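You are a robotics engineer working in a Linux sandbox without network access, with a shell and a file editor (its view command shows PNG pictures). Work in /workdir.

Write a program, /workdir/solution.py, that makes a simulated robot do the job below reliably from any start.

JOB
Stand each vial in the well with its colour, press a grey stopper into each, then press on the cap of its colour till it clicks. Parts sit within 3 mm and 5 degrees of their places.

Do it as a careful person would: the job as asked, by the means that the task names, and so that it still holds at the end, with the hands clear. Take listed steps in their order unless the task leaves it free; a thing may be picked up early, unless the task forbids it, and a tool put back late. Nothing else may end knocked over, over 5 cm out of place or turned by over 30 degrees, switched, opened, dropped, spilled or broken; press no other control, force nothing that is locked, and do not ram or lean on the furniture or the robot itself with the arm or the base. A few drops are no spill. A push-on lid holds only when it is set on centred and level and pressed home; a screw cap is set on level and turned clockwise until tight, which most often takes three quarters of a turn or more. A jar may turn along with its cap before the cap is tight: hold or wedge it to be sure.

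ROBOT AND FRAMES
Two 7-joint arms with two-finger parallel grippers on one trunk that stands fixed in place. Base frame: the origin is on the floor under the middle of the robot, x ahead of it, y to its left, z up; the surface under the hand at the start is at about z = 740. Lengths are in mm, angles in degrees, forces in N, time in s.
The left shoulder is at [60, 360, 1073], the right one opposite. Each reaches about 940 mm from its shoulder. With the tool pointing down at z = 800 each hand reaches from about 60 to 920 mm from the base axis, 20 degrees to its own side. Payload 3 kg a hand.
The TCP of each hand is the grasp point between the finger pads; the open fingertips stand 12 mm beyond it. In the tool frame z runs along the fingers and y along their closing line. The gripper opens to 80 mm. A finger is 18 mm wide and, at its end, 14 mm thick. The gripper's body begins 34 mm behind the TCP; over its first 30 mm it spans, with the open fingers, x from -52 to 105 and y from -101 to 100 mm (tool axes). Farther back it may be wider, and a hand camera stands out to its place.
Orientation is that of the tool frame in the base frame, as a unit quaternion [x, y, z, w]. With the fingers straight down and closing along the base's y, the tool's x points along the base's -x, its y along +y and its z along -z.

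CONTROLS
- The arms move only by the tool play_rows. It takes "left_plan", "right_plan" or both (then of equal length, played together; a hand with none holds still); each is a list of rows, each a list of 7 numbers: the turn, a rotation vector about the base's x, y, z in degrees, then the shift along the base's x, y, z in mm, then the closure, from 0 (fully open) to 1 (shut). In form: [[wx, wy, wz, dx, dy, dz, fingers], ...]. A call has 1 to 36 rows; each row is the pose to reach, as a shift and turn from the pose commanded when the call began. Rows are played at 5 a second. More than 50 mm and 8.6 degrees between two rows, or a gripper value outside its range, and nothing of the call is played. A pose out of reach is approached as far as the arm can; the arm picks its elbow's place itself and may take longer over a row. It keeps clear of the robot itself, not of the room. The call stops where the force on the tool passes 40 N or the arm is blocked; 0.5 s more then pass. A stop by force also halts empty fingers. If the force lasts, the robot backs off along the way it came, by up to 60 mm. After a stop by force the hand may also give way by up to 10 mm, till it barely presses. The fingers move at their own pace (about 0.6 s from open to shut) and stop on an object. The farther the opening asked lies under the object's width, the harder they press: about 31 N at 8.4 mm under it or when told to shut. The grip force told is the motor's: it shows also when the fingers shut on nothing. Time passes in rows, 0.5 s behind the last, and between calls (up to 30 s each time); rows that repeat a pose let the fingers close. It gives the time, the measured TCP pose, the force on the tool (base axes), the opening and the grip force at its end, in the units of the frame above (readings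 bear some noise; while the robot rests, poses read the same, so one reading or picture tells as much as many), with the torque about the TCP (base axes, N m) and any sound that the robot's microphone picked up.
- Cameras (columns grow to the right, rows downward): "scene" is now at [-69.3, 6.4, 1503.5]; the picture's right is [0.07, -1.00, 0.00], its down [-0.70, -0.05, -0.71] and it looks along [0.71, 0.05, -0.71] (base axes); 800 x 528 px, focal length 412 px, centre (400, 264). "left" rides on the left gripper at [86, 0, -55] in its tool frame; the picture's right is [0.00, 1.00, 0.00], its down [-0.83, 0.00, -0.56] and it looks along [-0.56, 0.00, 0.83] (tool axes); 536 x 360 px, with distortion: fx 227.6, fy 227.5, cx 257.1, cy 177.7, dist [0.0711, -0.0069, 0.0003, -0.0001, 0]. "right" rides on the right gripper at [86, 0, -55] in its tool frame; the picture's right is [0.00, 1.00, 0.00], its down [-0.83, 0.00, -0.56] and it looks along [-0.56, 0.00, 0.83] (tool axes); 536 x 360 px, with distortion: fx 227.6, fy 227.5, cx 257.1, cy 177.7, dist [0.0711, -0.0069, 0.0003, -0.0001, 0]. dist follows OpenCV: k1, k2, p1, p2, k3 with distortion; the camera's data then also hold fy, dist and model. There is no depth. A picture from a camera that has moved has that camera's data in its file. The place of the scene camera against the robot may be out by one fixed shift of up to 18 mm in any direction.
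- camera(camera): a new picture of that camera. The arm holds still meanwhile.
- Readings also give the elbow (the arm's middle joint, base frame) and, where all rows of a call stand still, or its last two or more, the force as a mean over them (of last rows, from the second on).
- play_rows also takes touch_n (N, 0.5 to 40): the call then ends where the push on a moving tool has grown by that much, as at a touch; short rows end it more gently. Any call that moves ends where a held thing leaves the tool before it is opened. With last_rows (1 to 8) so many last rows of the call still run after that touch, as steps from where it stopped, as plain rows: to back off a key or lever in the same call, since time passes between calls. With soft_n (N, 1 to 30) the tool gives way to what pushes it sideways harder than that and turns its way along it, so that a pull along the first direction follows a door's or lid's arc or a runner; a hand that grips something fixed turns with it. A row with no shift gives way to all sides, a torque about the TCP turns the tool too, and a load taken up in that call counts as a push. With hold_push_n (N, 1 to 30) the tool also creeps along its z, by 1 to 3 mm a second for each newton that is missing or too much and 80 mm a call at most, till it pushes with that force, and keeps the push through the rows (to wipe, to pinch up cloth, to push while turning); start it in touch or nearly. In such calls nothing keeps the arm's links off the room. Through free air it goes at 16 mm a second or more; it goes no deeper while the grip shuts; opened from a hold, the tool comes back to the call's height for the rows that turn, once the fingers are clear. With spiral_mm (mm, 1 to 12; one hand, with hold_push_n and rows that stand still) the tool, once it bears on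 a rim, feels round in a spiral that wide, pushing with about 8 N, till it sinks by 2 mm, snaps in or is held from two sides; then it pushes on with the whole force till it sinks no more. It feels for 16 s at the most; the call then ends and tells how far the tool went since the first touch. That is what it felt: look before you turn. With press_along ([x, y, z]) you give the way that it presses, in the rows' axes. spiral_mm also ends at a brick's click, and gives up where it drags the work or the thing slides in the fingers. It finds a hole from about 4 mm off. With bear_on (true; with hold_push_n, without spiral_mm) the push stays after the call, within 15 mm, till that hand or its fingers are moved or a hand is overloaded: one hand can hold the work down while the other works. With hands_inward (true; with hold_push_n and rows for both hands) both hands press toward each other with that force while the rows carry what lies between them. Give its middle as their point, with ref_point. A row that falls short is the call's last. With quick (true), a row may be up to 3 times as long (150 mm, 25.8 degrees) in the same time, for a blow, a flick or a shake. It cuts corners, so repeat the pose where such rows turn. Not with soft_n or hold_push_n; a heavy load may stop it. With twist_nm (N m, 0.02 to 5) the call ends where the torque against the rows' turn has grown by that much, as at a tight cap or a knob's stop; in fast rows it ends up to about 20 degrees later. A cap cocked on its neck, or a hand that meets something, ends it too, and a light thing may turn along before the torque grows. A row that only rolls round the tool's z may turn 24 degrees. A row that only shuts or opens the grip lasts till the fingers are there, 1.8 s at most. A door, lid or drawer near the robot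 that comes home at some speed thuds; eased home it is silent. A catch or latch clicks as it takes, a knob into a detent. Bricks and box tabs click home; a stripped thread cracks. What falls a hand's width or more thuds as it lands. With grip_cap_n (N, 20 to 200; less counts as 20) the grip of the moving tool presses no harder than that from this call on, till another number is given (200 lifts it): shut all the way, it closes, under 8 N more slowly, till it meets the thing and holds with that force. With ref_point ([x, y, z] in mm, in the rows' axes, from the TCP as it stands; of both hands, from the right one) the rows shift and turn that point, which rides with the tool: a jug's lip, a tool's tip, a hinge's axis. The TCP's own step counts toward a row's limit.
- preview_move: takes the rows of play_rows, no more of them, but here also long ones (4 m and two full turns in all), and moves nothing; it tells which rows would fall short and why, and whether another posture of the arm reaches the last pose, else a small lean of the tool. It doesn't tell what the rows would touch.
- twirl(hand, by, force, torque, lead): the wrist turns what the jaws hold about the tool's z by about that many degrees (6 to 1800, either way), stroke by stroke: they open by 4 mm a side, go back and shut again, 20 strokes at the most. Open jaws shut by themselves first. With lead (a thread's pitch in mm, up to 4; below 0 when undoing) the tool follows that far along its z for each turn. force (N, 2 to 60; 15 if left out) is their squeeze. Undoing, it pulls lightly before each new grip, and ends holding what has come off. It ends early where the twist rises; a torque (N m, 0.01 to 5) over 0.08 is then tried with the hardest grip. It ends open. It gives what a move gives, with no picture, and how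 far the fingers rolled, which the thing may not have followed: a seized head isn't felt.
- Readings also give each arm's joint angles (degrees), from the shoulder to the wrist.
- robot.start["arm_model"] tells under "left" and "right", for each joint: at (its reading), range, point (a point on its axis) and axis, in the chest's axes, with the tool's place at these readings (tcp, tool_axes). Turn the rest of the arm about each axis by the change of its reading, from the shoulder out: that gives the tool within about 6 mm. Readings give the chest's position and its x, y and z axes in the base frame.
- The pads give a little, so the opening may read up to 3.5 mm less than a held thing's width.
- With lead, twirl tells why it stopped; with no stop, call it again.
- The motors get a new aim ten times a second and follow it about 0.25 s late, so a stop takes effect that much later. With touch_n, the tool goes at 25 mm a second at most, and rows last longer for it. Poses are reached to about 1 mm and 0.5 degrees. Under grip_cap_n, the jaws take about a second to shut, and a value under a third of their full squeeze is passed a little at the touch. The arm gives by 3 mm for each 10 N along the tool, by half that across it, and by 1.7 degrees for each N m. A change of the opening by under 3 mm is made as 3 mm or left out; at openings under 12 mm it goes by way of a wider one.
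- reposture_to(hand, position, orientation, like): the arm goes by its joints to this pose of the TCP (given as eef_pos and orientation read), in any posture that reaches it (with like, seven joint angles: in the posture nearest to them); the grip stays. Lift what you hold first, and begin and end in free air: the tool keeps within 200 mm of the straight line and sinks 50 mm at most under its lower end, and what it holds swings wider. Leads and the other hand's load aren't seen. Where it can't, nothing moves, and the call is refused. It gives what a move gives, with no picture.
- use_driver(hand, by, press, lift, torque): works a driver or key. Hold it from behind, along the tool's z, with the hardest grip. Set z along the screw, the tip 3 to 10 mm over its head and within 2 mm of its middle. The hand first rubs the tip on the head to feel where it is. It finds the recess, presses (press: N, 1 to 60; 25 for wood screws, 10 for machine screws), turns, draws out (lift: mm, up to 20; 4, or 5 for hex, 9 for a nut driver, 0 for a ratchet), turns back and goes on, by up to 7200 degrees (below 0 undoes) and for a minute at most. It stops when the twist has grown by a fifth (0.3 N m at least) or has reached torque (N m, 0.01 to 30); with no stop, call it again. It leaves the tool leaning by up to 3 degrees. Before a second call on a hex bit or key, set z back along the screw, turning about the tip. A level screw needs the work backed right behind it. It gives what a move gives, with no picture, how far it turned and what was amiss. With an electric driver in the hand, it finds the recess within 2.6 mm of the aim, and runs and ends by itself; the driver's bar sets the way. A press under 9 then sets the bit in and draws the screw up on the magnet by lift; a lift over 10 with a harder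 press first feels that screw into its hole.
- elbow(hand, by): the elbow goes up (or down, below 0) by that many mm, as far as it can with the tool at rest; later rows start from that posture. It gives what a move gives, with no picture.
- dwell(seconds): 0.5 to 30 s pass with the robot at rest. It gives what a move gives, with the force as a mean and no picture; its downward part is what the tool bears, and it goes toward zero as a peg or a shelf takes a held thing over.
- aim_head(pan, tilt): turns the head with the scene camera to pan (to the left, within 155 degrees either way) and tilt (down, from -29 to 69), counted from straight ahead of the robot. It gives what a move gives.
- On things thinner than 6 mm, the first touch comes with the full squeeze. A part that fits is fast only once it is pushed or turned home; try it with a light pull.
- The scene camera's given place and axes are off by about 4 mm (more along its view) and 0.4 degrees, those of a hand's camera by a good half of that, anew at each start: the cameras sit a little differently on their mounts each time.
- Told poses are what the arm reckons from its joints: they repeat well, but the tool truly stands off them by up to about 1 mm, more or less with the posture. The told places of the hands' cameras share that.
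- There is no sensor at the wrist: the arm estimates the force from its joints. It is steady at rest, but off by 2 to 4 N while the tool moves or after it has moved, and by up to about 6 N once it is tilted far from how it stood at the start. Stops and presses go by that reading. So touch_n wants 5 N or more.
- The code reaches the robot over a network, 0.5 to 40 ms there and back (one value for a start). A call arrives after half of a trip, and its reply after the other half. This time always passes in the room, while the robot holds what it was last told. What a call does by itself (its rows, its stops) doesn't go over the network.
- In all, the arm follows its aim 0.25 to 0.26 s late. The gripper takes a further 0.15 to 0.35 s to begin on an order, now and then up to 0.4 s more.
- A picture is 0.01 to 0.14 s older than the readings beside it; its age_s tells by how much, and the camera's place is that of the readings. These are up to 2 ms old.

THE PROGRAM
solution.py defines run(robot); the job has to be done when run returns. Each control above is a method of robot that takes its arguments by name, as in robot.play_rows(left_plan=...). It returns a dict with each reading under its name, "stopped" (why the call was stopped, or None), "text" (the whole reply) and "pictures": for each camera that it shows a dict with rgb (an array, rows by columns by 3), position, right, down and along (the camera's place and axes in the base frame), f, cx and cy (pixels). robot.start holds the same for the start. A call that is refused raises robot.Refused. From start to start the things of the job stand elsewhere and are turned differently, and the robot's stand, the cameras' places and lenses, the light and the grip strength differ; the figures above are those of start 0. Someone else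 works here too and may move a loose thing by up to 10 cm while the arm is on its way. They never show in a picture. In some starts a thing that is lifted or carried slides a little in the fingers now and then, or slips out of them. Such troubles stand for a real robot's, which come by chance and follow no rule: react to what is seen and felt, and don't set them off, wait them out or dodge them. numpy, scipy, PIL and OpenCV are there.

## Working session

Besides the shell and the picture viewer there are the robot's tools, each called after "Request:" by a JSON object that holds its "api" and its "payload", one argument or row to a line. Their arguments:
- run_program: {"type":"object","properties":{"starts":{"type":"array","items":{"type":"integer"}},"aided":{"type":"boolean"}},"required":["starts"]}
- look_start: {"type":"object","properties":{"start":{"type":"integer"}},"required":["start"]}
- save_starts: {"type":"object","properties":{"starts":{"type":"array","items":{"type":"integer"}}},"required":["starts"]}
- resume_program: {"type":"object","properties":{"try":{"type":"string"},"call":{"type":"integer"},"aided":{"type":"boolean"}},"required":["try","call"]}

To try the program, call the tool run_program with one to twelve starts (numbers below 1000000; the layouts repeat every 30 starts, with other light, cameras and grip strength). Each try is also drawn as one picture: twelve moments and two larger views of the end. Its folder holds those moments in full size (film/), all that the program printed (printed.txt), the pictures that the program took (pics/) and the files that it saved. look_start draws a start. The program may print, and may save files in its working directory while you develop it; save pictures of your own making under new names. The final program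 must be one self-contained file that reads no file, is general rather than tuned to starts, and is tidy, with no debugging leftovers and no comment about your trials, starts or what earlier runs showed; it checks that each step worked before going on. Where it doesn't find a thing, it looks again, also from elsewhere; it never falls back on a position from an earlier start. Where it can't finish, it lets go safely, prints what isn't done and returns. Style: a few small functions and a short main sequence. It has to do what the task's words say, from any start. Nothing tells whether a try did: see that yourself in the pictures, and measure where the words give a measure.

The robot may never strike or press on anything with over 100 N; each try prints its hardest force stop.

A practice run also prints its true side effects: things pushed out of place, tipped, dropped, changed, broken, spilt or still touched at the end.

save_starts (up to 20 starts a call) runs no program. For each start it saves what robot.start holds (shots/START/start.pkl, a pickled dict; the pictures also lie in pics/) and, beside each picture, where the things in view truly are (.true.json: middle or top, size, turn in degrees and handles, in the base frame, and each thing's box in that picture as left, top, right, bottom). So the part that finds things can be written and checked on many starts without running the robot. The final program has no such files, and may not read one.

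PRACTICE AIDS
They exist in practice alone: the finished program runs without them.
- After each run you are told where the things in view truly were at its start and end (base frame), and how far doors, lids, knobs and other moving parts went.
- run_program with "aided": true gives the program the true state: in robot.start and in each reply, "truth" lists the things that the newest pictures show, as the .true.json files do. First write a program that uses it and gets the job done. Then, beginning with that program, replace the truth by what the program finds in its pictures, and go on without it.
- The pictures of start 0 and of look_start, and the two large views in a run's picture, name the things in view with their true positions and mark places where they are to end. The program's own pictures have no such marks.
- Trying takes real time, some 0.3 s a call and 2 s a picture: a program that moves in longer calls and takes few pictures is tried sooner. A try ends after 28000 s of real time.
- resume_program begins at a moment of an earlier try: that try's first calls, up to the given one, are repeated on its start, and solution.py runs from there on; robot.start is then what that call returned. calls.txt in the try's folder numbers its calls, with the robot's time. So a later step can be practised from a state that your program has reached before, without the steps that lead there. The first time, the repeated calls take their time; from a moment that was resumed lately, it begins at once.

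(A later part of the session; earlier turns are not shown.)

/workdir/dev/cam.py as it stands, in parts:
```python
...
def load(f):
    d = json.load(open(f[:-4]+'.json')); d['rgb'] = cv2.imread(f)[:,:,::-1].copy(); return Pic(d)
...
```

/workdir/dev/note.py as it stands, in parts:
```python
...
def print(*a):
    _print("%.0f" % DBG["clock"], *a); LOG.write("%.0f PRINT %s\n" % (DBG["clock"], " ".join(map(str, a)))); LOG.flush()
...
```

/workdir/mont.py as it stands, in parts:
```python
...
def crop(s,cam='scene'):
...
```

Request:
{"api": "run_program", "payload": {
  "starts": [3003,3004,3006,3009,3012,3014,3017,3019,3021,3023,3027,3028]
}}

```text
start 3003: the program ran to its end; ended at 410 s after 216 calls; force stops 0; side effects: none; picture: runs/018_start3003/film.png
truly, at the start (base frame, mm): capping block middle [675.0, -25.0, 763.0], turned -90.0 degrees; red label vial middle [868.0, 148.0, 785.0], turned 43.0 degrees; green label vial middle [639.0, 176.0, 796.0], turned -75.0 degrees; blue label vial middle [700.0, 302.0, 796.0], turned -136.0 degrees; vial stopper middle [735.0, -288.0, 755.0], turned -162.0 degrees; vial stopper middle [624.0, -345.0, 755.0], turned -78.0 degrees; vial stopper middle [615.0, -402.0, 755.0], turned -23.0 degrees; red vial cap middle [820.0, -347.0, 755.0], turned -159.0 degrees; green vial cap middle [784.0, -58.0, 756.0], turned 26.0 degrees; blue vial cap middle [724.0, -363.0, 756.0], turned 141.0 degrees; vial kit board middle [675.0, -25.0, 744.0], turned -90.0 degrees; vial leaflet middle [980.0, 44.0, 873.0], turned -92.0 degrees
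truly, at the end (base frame, mm): capping block middle [675.0, -25.0, 763.0], turned -90.0 degrees; red label vial middle [675.0, 53.0, 802.0], turned 48.0 degrees; green label vial middle [675.0, -25.0, 802.0], turned -75.0 degrees; blue label vial middle [676.0, -103.0, 802.0], turned -135.0 degrees; vial stopper middle [675.0, -25.0, 847.0], turned -162.0 degrees; vial stopper middle [675.0, 53.0, 847.0], turned -108.0 degrees; vial stopper middle [676.0, -103.0, 847.0], turned -26.0 degrees; red vial cap middle [675.0, 53.0, 849.0], turned -45.0 degrees; green vial cap middle [675.0, -25.0, 849.0], turned 25.0 degrees; blue vial cap middle [676.0, -103.0, 850.0], turned 141.0 degrees
Looking again: the fingers did not close on the grey stopper.

start 3004: the program ran to its end; ended at 393 s after 203 calls; force stops 0; side effects: none; picture: runs/018_start3004/film.png
truly, at the start (base frame, mm): capping block middle [672.0, 9.0, 763.0], turned -90.0 degrees; red label vial middle [791.0, 74.0, 796.0], turned 45.0 degrees; green label vial middle [883.0, 291.0, 764.0], turned 94.0 degrees; blue label vial middle [782.0, 350.0, 796.0], turned -35.0 degrees; vial stopper middle [747.0, -359.0, 755.0], turned -5.0 degrees; vial stopper middle [798.0, -227.0, 755.0], turned -23.0 degrees; vial stopper middle [655.0, -316.0, 755.0], turned 48.0 degrees; red vial cap middle [796.0, -301.0, 756.0], turned -116.0 degrees; green vial cap middle [779.0, -46.0, 756.0], turned -105.0 degrees; blue vial cap middle [616.0, -167.0, 756.0], turned -173.0 degrees; vial kit board middle [672.0, 9.0, 744.0], turned -90.0 degrees; vial leaflet middle [969.0, -5.0, 873.0], turned -87.0 degrees
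truly, at the end (base frame, mm): capping block middle [673.0, 9.0, 763.0], turned -90.0 degrees; red label vial middle [672.0, 87.0, 802.0], turned 56.0 degrees; green label vial middle [673.0, 10.0, 802.0], turned 17.0 degrees; blue label vial middle [674.0, -69.0, 802.0], turned -36.0 degrees; vial stopper middle [673.0, 10.0, 847.0], turned -8.0 degrees; vial stopper middle [674.0, -69.0, 847.0], turned -24.0 degrees; red vial cap middle [672.0, 87.0, 850.0], turned -116.0 degrees; green vial cap middle [673.0, 10.0, 849.0], turned -105.0 degrees; blue vial cap middle [674.0, -69.0, 849.0], turned -175.0 degrees
Looking again: the fingers did not close on the grey stopper.

start 3006: the program ran to its end; ended at 380 s after 198 calls; force stops 0; side effects: none; picture: runs/018_start3006/film.png
truly, at the start (base frame, mm): capping block middle [797.0, -84.0, 763.0], turned -91.0 degrees; red label vial middle [660.0, -40.0, 796.0], turned -8.0 degrees; green label vial middle [771.0, 461.0, 764.0], turned -179.0 degrees; blue label vial middle [644.0, 308.0, 796.0], turned 46.0 degrees; vial stopper middle [623.0, 33.0, 755.0], turned -87.0 degrees; vial stopper middle [672.0, -350.0, 755.0], turned -2.0 degrees; vial stopper middle [619.0, -245.0, 755.0], turned -111.0 degrees; red vial cap middle [753.0, -245.0, 756.0], turned -50.0 degrees; green vial cap middle [726.0, 80.0, 756.0], turned 41.0 degrees; blue vial cap middle [777.0, -333.0, 756.0], turned 166.0 degrees; vial kit board middle [670.0, 8.0, 744.0], turned -90.0 degrees
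truly, at the end (base frame, mm): capping block middle [798.0, -83.0, 763.0], turned -91.0 degrees; red label vial middle [799.0, -5.0, 802.0], turned -8.0 degrees; green label vial middle [798.0, -83.0, 802.0], turned 168.0 degrees; blue label vial middle [797.0, -161.0, 802.0], turned 76.0 degrees; red vial cap middle [799.0, -5.0, 849.0], turned -107.0 degrees; green vial cap middle [798.0, -83.0, 849.0], turned 41.0 degrees; blue vial cap middle [797.0, -161.0, 849.0], turned 165.0 degrees
Looking again: the fingers did not close on the red vial.

start 3009: the program ran to its end; ended at 349 s after 171 calls; force stops 0; side effects: none; picture: runs/018_start3009/film.png
truly, at the start (base frame, mm): capping block middle [685.0, 72.0, 763.0], turned -94.0 degrees; red label vial middle [785.0, 130.0, 796.0], turned -119.0 degrees; green label vial middle [646.0, 384.0, 796.0], turned -63.0 degrees; blue label vial middle [764.0, 311.0, 796.0], turned -176.0 degrees; vial stopper middle [618.0, -104.0, 755.0], turned -94.0 degrees; vial stopper middle [766.0, -290.0, 755.0], turned 122.0 degrees; vial stopper middle [676.0, -267.0, 755.0], turned -58.0 degrees; red vial cap middle [618.0, -173.0, 756.0], turned -126.0 degrees; green vial cap middle [817.0, -120.0, 755.0], turned 35.0 degrees; blue vial cap middle [782.0, -223.0, 756.0], turned -45.0 degrees; vial kit board middle [685.0, 72.0, 744.0], turned -94.0 degrees
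truly, at the end (base frame, mm): capping block middle [685.0, 72.0, 763.0], turned -94.0 degrees; red label vial middle [690.0, 150.0, 802.0], turned -119.0 degrees; green label vial middle [685.0, 73.0, 802.0], turned -61.0 degrees; blue label vial middle [680.0, -5.0, 802.0], turned -177.0 degrees; vial stopper middle [685.0, 73.0, 847.0], turned -87.0 degrees; vial stopper middle [690.0, 150.0, 847.0], turned 137.0 degrees; red vial cap middle [690.0, 150.0, 849.0], turned -127.0 degrees; green vial cap middle [685.0, 73.0, 849.0], turned 157.0 degrees; blue vial cap middle [680.0, -5.0, 849.0], turned -45.0 degrees

start 3012: the program ran to its end; ended at 349 s after 183 calls; force stops 0; side effects: none; picture: runs/018_start3012/film.png
truly, at the start (base frame, mm): capping block middle [715.0, 6.0, 763.0], turned -110.0 degrees; red label vial middle [835.0, 233.0, 796.0], turned 124.0 degrees; green label vial middle [738.0, 265.0, 796.0], turned -49.0 degrees; blue label vial middle [739.0, 364.0, 796.0], turned 52.0 degrees; vial stopper middle [772.0, -362.0, 751.0], turned 9.0 degrees; vial stopper middle [777.0, -206.0, 755.0], turned 81.0 degrees; vial stopper middle [709.0, -311.0, 755.0], turned 47.0 degrees; red vial cap middle [842.0, -247.0, 756.0], turned -54.0 degrees; green vial cap middle [838.0, -83.0, 756.0], turned -93.0 degrees; blue vial cap middle [719.0, -244.0, 756.0], turned -113.0 degrees; vial kit board middle [714.0, 26.0, 744.0], turned -90.0 degrees
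truly, at the end (base frame, mm): capping block middle [715.0, 6.0, 763.0], turned -110.0 degrees; red label vial middle [742.0, 79.0, 802.0], turned 124.0 degrees; green label vial middle [715.0, 7.0, 802.0], turned -49.0 degrees; blue label vial middle [688.0, -67.0, 802.0], turned 49.0 degrees; vial stopper middle [688.0, -67.0, 847.0], turned 82.0 degrees; red vial cap middle [742.0, 79.0, 849.0], turned -53.0 degrees; green vial cap middle [715.0, 7.0, 849.0], turned -48.0 degrees; blue vial cap middle [688.0, -67.0, 849.0], turned -113.0 degrees
Looking again: the fingers did not close on the blue vial.

start 3014: the program ran to its end; ended at 356 s after 178 calls; force stops 0; side effects: none; picture: runs/018_start3014/film.png
truly, at the start (base frame, mm): capping block middle [731.0, 15.0, 763.0], turned -89.0 degrees; red label vial middle [845.0, 17.0, 796.0], turned 82.0 degrees; green label vial middle [673.0, 357.0, 796.0], turned 171.0 degrees; blue label vial middle [811.0, 247.0, 796.0], turned -71.0 degrees; vial stopper middle [806.0, -369.0, 752.0], turned -4.0 degrees; vial stopper middle [726.0, -251.0, 755.0], turned 134.0 degrees; vial stopper middle [837.0, -236.0, 755.0], turned -2.0 degrees; red vial cap middle [691.0, -354.0, 756.0], turned -32.0 degrees; green vial cap middle [820.0, -78.0, 756.0], turned 25.0 degrees; blue vial cap middle [792.0, -305.0, 756.0], turned 39.0 degrees; vial kit board middle [731.0, 15.0, 744.0], turned -89.0 degrees
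truly, at the end (base frame, mm): capping block middle [732.0, 16.0, 763.0], turned -89.0 degrees; red label vial middle [730.0, 94.0, 802.0], turned 37.0 degrees; green label vial middle [732.0, 16.0, 802.0], turned 171.0 degrees; blue label vial middle [734.0, -62.0, 802.0], turned -86.0 degrees; vial stopper middle [730.0, 94.0, 847.0], turned -67.0 degrees; vial stopper middle [732.0, 16.0, 847.0], turned -2.0 degrees; red vial cap middle [730.0, 94.0, 849.0], turned -92.0 degrees; green vial cap middle [732.0, 16.0, 849.0], turned 25.0 degrees; blue vial cap middle [734.0, -62.0, 849.0], turned 39.0 degrees

start 3017: the program ran to its end; ended at 363 s after 187 calls; force stops 0; side effects: none; picture: runs/018_start3017/film.png
truly, at the start (base frame, mm): capping block middle [678.0, -56.0, 763.0], turned 0.0 degrees; red label vial middle [816.0, 102.0, 788.0], turned -110.0 degrees; green label vial middle [771.0, 337.0, 796.0], turned 169.0 degrees; blue label vial middle [582.0, 72.0, 796.0], turned 115.0 degrees; vial stopper middle [599.0, -156.0, 755.0], turned 23.0 degrees; vial stopper middle [643.0, -338.0, 755.0], turned -137.0 degrees; vial stopper middle [754.0, -309.0, 755.0], turned -18.0 degrees; red vial cap middle [597.0, -260.0, 756.0], turned 131.0 degrees; green vial cap middle [667.0, 76.0, 756.0], turned -65.0 degrees; blue vial cap middle [761.0, -209.0, 756.0], turned 56.0 degrees; vial kit board middle [630.0, 31.0, 744.0], turned -92.0 degrees; vial leaflet middle [926.0, 46.0, 873.0], turned -89.0 degrees
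truly, at the end (base frame, mm): capping block middle [678.0, -56.0, 763.0], turned 0.0 degrees; red label vial middle [600.0, -57.0, 802.0], turned -96.0 degrees; green label vial middle [678.0, -56.0, 802.0], turned 170.0 degrees; blue label vial middle [756.0, -56.0, 802.0], turned 115.0 degrees; vial stopper middle [756.0, -56.0, 847.0], turned 24.0 degrees; vial stopper middle [600.0, -57.0, 847.0], turned -137.0 degrees; red vial cap middle [600.0, -57.0, 849.0], turned 132.0 degrees; green vial cap middle [678.0, -56.0, 850.0], turned -64.0 degrees; blue vial cap middle [756.0, -56.0, 849.0], turned 57.0 degrees

start 3019: the program ran to its end; ended at 473 s after 237 calls; force stops 0; side effects: none; picture: runs/018_start3019/film.png
truly, at the start (base frame, mm): capping block middle [681.0, 56.0, 763.0], turned 161.0 degrees; red label vial middle [870.0, 195.0, 785.0], turned -108.0 degrees; green label vial middle [642.0, 208.0, 796.0], turned 124.0 degrees; blue label vial middle [893.0, 347.0, 764.0], turned -90.0 degrees; vial stopper middle [616.0, -130.0, 755.0], turned 127.0 degrees; vial stopper middle [723.0, -365.0, 750.0], turned -155.0 degrees; vial stopper middle [823.0, -220.0, 751.0], turned 83.0 degrees; red vial cap middle [638.0, -342.0, 756.0], turned 94.0 degrees; green vial cap middle [782.0, -88.0, 756.0], turned -52.0 degrees; blue vial cap middle [756.0, -213.0, 756.0], turned -114.0 degrees; vial kit board middle [675.0, 25.0, 744.0], turned -90.0 degrees
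truly, at the end (base frame, mm): capping block middle [681.0, 56.0, 763.0], turned 161.0 degrees; red label vial middle [755.0, 31.0, 802.0], turned 175.0 degrees; green label vial middle [681.0, 56.0, 802.0], turned 124.0 degrees; blue label vial middle [608.0, 82.0, 802.0], turned 177.0 degrees; vial stopper middle [681.0, 56.0, 847.0], turned 127.0 degrees; vial stopper middle [755.0, 31.0, 847.0], turned -53.0 degrees; vial stopper middle [608.0, 82.0, 847.0], turned -159.0 degrees; red vial cap middle [755.0, 31.0, 849.0], turned 3.0 degrees; green vial cap middle [681.0, 56.0, 849.0], turned -51.0 degrees; blue vial cap middle [608.0, 82.0, 849.0], turned -114.0 degrees

start 3021: the program ran to its end; ended at 404 s after 201 calls; force stops 0; side effects: none; picture: runs/018_start3021/film.png
truly, at the start (base frame, mm): capping block middle [728.0, 7.0, 763.0], turned 7.0 degrees; red label vial middle [871.0, 173.0, 788.0], turned -141.0 degrees; green label vial middle [650.0, 263.0, 796.0], turned -33.0 degrees; blue label vial middle [638.0, 413.0, 796.0], turned -64.0 degrees; vial stopper middle [749.0, -158.0, 755.0], turned 8.0 degrees; vial stopper middle [774.0, -239.0, 755.0], turned -86.0 degrees; vial stopper middle [648.0, -313.0, 751.0], turned 151.0 degrees; red vial cap middle [804.0, -158.0, 756.0], turned 164.0 degrees; green vial cap middle [688.0, -96.0, 756.0], turned 86.0 degrees; blue vial cap middle [632.0, -184.0, 756.0], turned 151.0 degrees; vial kit board middle [675.0, 75.0, 744.0], turned -90.0 degrees
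truly, at the end (base frame, mm): capping block middle [728.0, 7.0, 763.0], turned 7.0 degrees; red label vial middle [652.0, -2.0, 802.0], turned -123.0 degrees; green label vial middle [728.0, 8.0, 802.0], turned -34.0 degrees; blue label vial middle [806.0, 16.0, 802.0], turned 11.0 degrees; vial stopper middle [806.0, 16.0, 847.0], turned -34.0 degrees; red vial cap middle [652.0, -2.0, 849.0], turned 164.0 degrees; green vial cap middle [728.0, 8.0, 849.0], turned 86.0 degrees; blue vial cap middle [806.0, 16.0, 849.0], turned 152.0 degrees

start 3023: the program ran to its end; ended at 357 s after 172 calls; force stops 0; side effects: none; picture: runs/018_start3023/film.png
truly, at the start (base frame, mm): capping block middle [762.0, -6.0, 763.0], turned 18.0 degrees; red label vial middle [850.0, 253.0, 796.0], turned 70.0 degrees; green label vial middle [677.0, 332.0, 796.0], turned -124.0 degrees; blue label vial middle [721.0, 497.0, 796.0], turned 25.0 degrees; vial stopper middle [793.0, -120.0, 755.0], turned 89.0 degrees; vial stopper middle [780.0, -247.0, 751.0], turned 146.0 degrees; vial stopper middle [863.0, -136.0, 755.0], turned -157.0 degrees; red vial cap middle [691.0, -142.0, 756.0], turned -35.0 degrees; green vial cap middle [812.0, 180.0, 756.0], turned -17.0 degrees; blue vial cap middle [837.0, -221.0, 756.0], turned -173.0 degrees; vial kit board middle [730.0, 140.0, 744.0], turned -90.0 degrees
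truly, at the end (base frame, mm): capping block middle [762.0, -6.0, 763.0], turned 18.0 degrees; red label vial middle [688.0, -29.0, 802.0], turned 70.0 degrees; green label vial middle [761.0, -5.0, 802.0], turned -124.0 degrees; blue label vial middle [836.0, 18.0, 802.0], turned 56.0 degrees; vial stopper middle [836.0, 18.0, 847.0], turned -72.0 degrees; vial stopper middle [761.0, -5.0, 847.0], turned -172.0 degrees; red vial cap middle [688.0, -29.0, 849.0], turned -35.0 degrees; green vial cap middle [761.0, -5.0, 849.0], turned -16.0 degrees; blue vial cap middle [836.0, 18.0, 849.0], turned -173.0 degrees

start 3027: the program ran to its end; ended at 337 s after 179 calls; force stops 0; side effects: none; picture: runs/018_start3027/film.png
truly, at the start (base frame, mm): capping block middle [697.0, 57.0, 763.0], turned -120.0 degrees; red label vial middle [754.0, 244.0, 796.0], turned 15.0 degrees; green label vial middle [620.0, 282.0, 796.0], turned 46.0 degrees; blue label vial middle [599.0, 370.0, 796.0], turned -70.0 degrees; vial stopper middle [608.0, -166.0, 755.0], turned -67.0 degrees; vial stopper middle [570.0, -347.0, 752.0], turned -114.0 degrees; vial stopper middle [595.0, -282.0, 755.0], turned 80.0 degrees; red vial cap middle [675.0, -296.0, 756.0], turned -43.0 degrees; green vial cap middle [776.0, -120.0, 753.0], turned -82.0 degrees; blue vial cap middle [672.0, -202.0, 756.0], turned -89.0 degrees; vial kit board middle [622.0, 39.0, 744.0], turned -89.0 degrees
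truly, at the end (base frame, mm): capping block middle [697.0, 57.0, 763.0], turned -120.0 degrees; red label vial middle [737.0, 124.0, 802.0], turned 14.0 degrees; green label vial middle [697.0, 57.0, 802.0], turned 46.0 degrees; blue label vial middle [657.0, -10.0, 802.0], turned -70.0 degrees; vial stopper middle [737.0, 124.0, 847.0], turned -65.0 degrees; red vial cap middle [737.0, 124.0, 849.0], turned -133.0 degrees; green vial cap middle [696.0, 57.0, 850.0], turned 39.0 degrees; blue vial cap middle [657.0, -10.0, 849.0], turned -89.0 degrees

start 3028: the program ran to its end; ended at 379 s after 207 calls; force stops 0; side effects: none; picture: runs/018_start3028/film.png
truly, at the start (base frame, mm): capping block middle [720.0, -125.0, 763.0], turned -168.0 degrees; red label vial middle [755.0, 107.0, 796.0], turned 44.0 degrees; green label vial middle [758.0, 297.0, 796.0], turned -8.0 degrees; blue label vial middle [621.0, 264.0, 796.0], turned 173.0 degrees; vial stopper middle [631.0, -396.0, 755.0], turned -95.0 degrees; vial stopper middle [629.0, -328.0, 755.0], turned 149.0 degrees; vial stopper middle [822.0, -297.0, 751.0], turned -49.0 degrees; red vial cap middle [793.0, -377.0, 756.0], turned -65.0 degrees; green vial cap middle [728.0, -19.0, 756.0], turned 120.0 degrees; blue vial cap middle [785.0, -452.0, 756.0], turned -146.0 degrees; vial kit board middle [675.0, -75.0, 744.0], turned -90.0 degrees
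truly, at the end (base frame, mm): capping block middle [720.0, -125.0, 763.0], turned -168.0 degrees; red label vial middle [797.0, -108.0, 802.0], turned 89.0 degrees; green label vial middle [721.0, -125.0, 802.0], turned 7.0 degrees; blue label vial middle [645.0, -141.0, 802.0], turned 180.0 degrees; vial stopper middle [721.0, -125.0, 847.0], turned -94.0 degrees; vial stopper middle [797.0, -108.0, 847.0], turned 55.0 degrees; red vial cap middle [797.0, -108.0, 849.0], turned -82.0 degrees; green vial cap middle [721.0, -125.0, 849.0], turned 135.0 degrees; blue vial cap middle [645.0, -141.0, 849.0], turned -132.0 degrees
Looking again: the blue vial slipped out of the fingers.
Looking again: the grey stopper slipped out of the fingers.
```

View /workdir/runs/018_start3006/film.png

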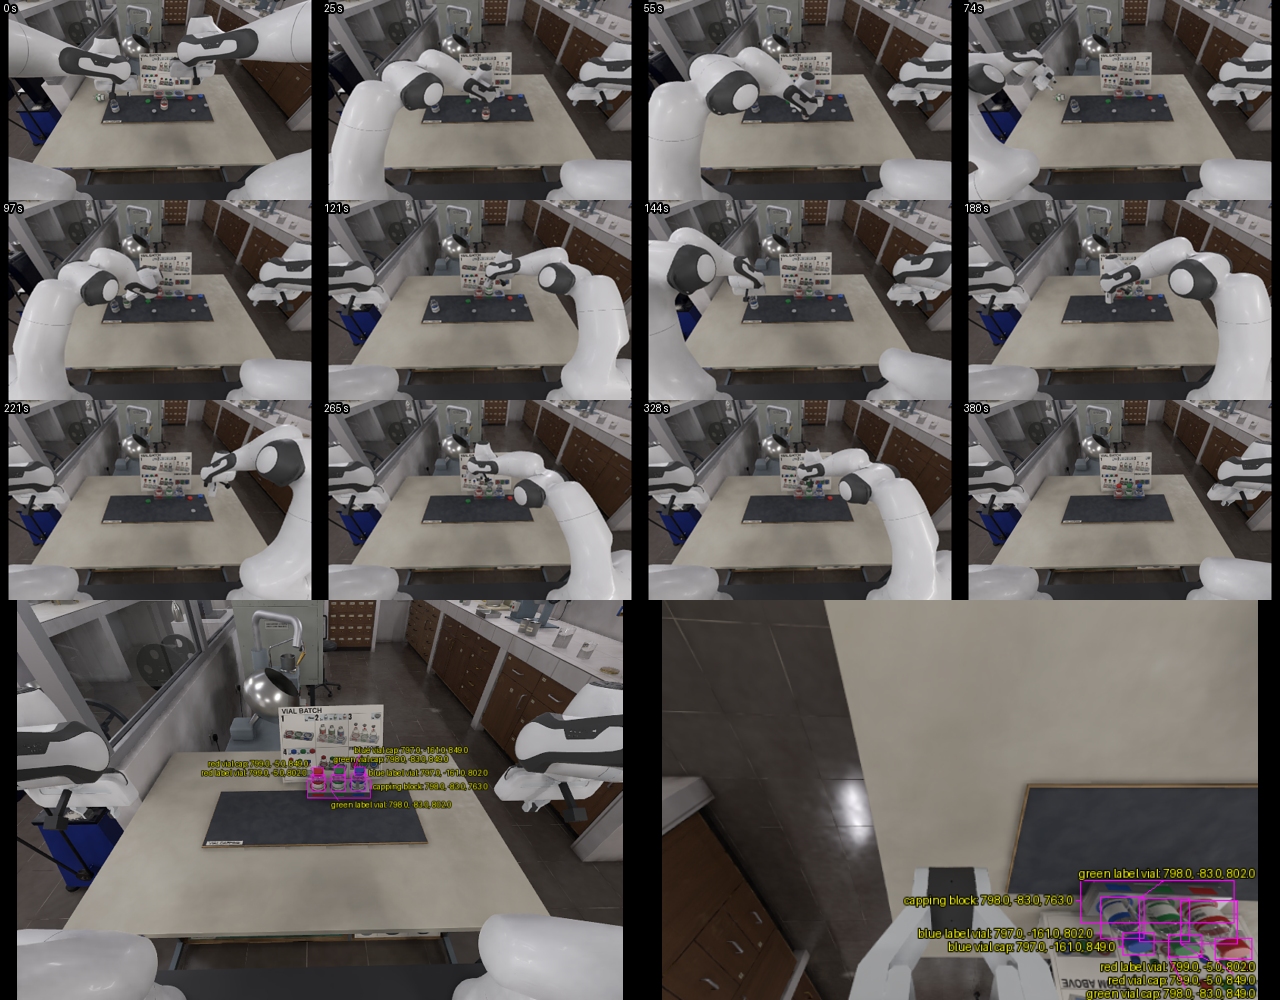

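```bash
cd /workdir && ls runs/018_start3006 runs/018_start3006/film; head -30 runs/018_start3006/calls.txt; for d in runs/018_*; do echo $d $(grep -c -i snap $d/calls.txt) $(cat $d/printed.txt | tr '\n' '|'); done
```

```text
runs/018_start3006:
calls.txt
film
film.png
pics
printed.txt
solution.py

runs/018_start3006/film:
00_0s.png
01_25s.png
02_55s.png
03_74s.png
04_97s.png
05_121s.png
06_144s.png
07_188s.png
08_221s.png
09_265s.png
10_328s.png
11_380s.png
1 1.5 s play_rows
2 1.5 s camera
3 1.5 s camera
4 3.2 s play_rows
5 3.2 s camera
6 3.2 s camera
7 5.7 s play_rows
8 5.8 s camera
9 5.8 s camera
10 19.0 s play_rows
11 21.1 s play_rows
12 21.1 s camera
13 22.2 s play_rows
14 24.7 s play_rows
15 26.6 s play_rows
16 27.9 s play_rows
17 28.9 s play_rows
18 31.9 s play_rows
19 34.7 s play_rows
20 35.4 s play_rows
21 35.4 s camera
22 35.5 s camera
23 37.2 s play_rows
24 37.2 s camera
25 37.2 s camera
26 39.0 s play_rows
27 39.0 s camera
28 39.1 s camera
29 48.6 s play_rows
30 50.9 s play_rows
runs/018_start3003 0 Looking again: the fingers did not close on the grey stopper.|
runs/018_start3004 0 Looking again: the fingers did not close on the grey stopper.|
runs/018_start3006 0 Looking again: the fingers did not close on the red vial.|
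runs/018_start3009 0
runs/018_start3012 0 Looking again: the fingers did not close on the blue vial.|
runs/018_start3014 0
runs/018_start3017 0
runs/018_start3019 0
runs/018_start3021 0
runs/018_start3023 0
runs/018_start3027 0
runs/018_start3028 0 Looking again: the blue vial slipped out of the fingers.|Looking again: the grey stopper slipped out of the fingers.|
```

```bash
cd /workdir && ls runs/018_start3006/pics | head -30 && python3 - <<'EOF'
from PIL import Image, ImageDraw
import glob
ds=sorted(glob.glob('runs/018_*'))
W,H=480,300
S=Image.new('RGB',(W*3,H*4))
for k,d in enumerate(ds):
    f=sorted(glob.glob(d+'/film/*.png'))[-1]
    im=Image.open(f).convert('RGB'); w,h=im.size
    im=im.crop((int(w*.22),int(h*.22),int(w*.78),int(h*.75))).resize((W,H),Image.LANCZOS)
    ImageDraw.Draw(im).text((4,4),d[-4:],fill='yellow')
    S.paste(im,(k%3*W,k//3*H))
S.save('/tmp/ends018.png'); print(w,h)
EOF
```

```text
000_left.json
000_left.png
000_right.json
000_right.png
000_scene.json
000_scene.png
002_left.json
002_left.png
003_right.json
003_right.png
005_left.json
005_left.png
006_right.json
006_right.png
009_left.json
009_left.png
010_right.json
010_right.png
014_left.json
014_left.png
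025_left.json
025_left.png
026_right.json
026_right.png
029_left.json
029_left.png
030_right.json
030_right.png
032_left.json
032_left.png
640 400
```

View /tmp/ends018.png

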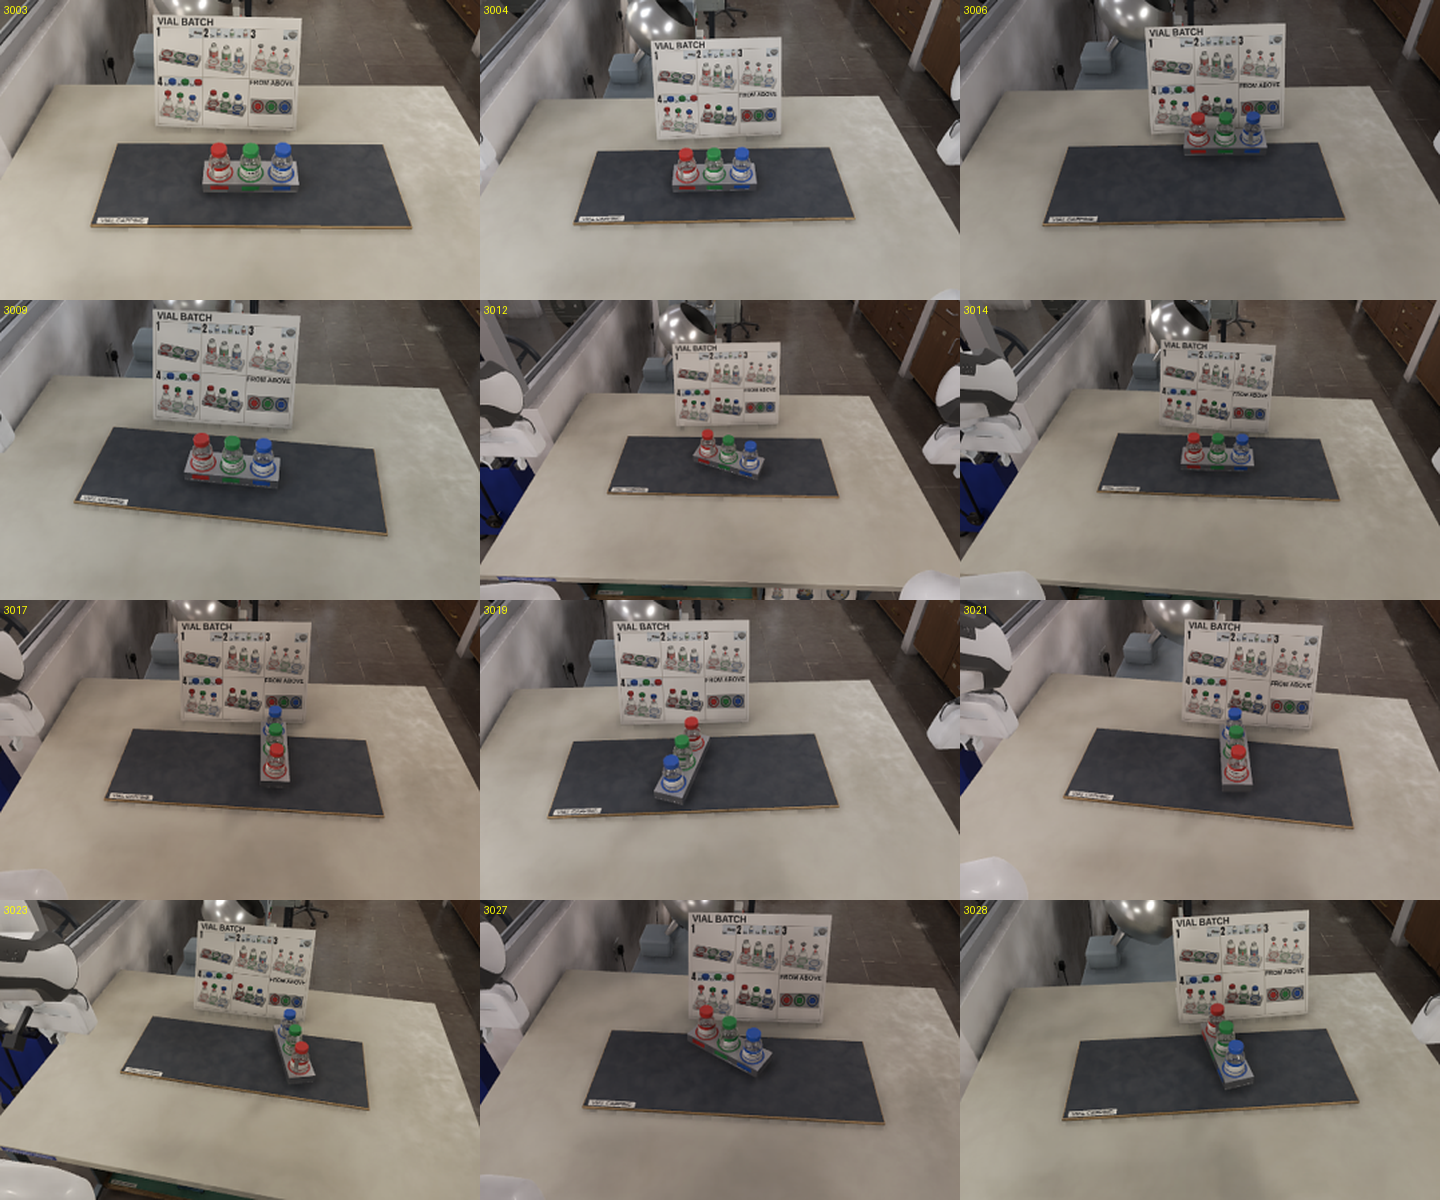

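```bash
cd /workdir && python3 - <<'EOF'
from PIL import Image, ImageDraw
import glob, json, numpy as np, os
rows=[]
for s,side in ((3003,'right'),(3004,'right'),(3006,'left'),(3012,'left')):
    fs=sorted(glob.glob(f'runs/018_start{s}/pics/*_{side}.json'))
    P=[np.array(json.load(open(f))['position']) for f in fs]
    ref=P[1]
    same=[k for k in range(1,len(fs)) if np.linalg.norm(P[k]-ref)<5]
    print(s,[os.path.basename(fs[k]) for k in same])
    k=same[1]
    rows.append([fs[1],fs[k-1],fs[k]])
S=Image.new('RGB',(3*450,4*300))
for r,row in enumerate(rows):
    for c,f in enumerate(row):
        im=Image.open(f[:-5]+'.png').convert('RGB').resize((450,300))
        ImageDraw.Draw(im).text((4,4),f[14:-5],fill='yellow')
        S.paste(im,(c*450,r*300))
S.save('/tmp/ev018.png')
EOF
```

```text
3003 ['003_right.json', '157_right.json']
3004 ['003_right.json', '120_right.json']
3006 ['002_left.json', '025_left.json']
3012 ['002_left.json', '043_left.json']
```

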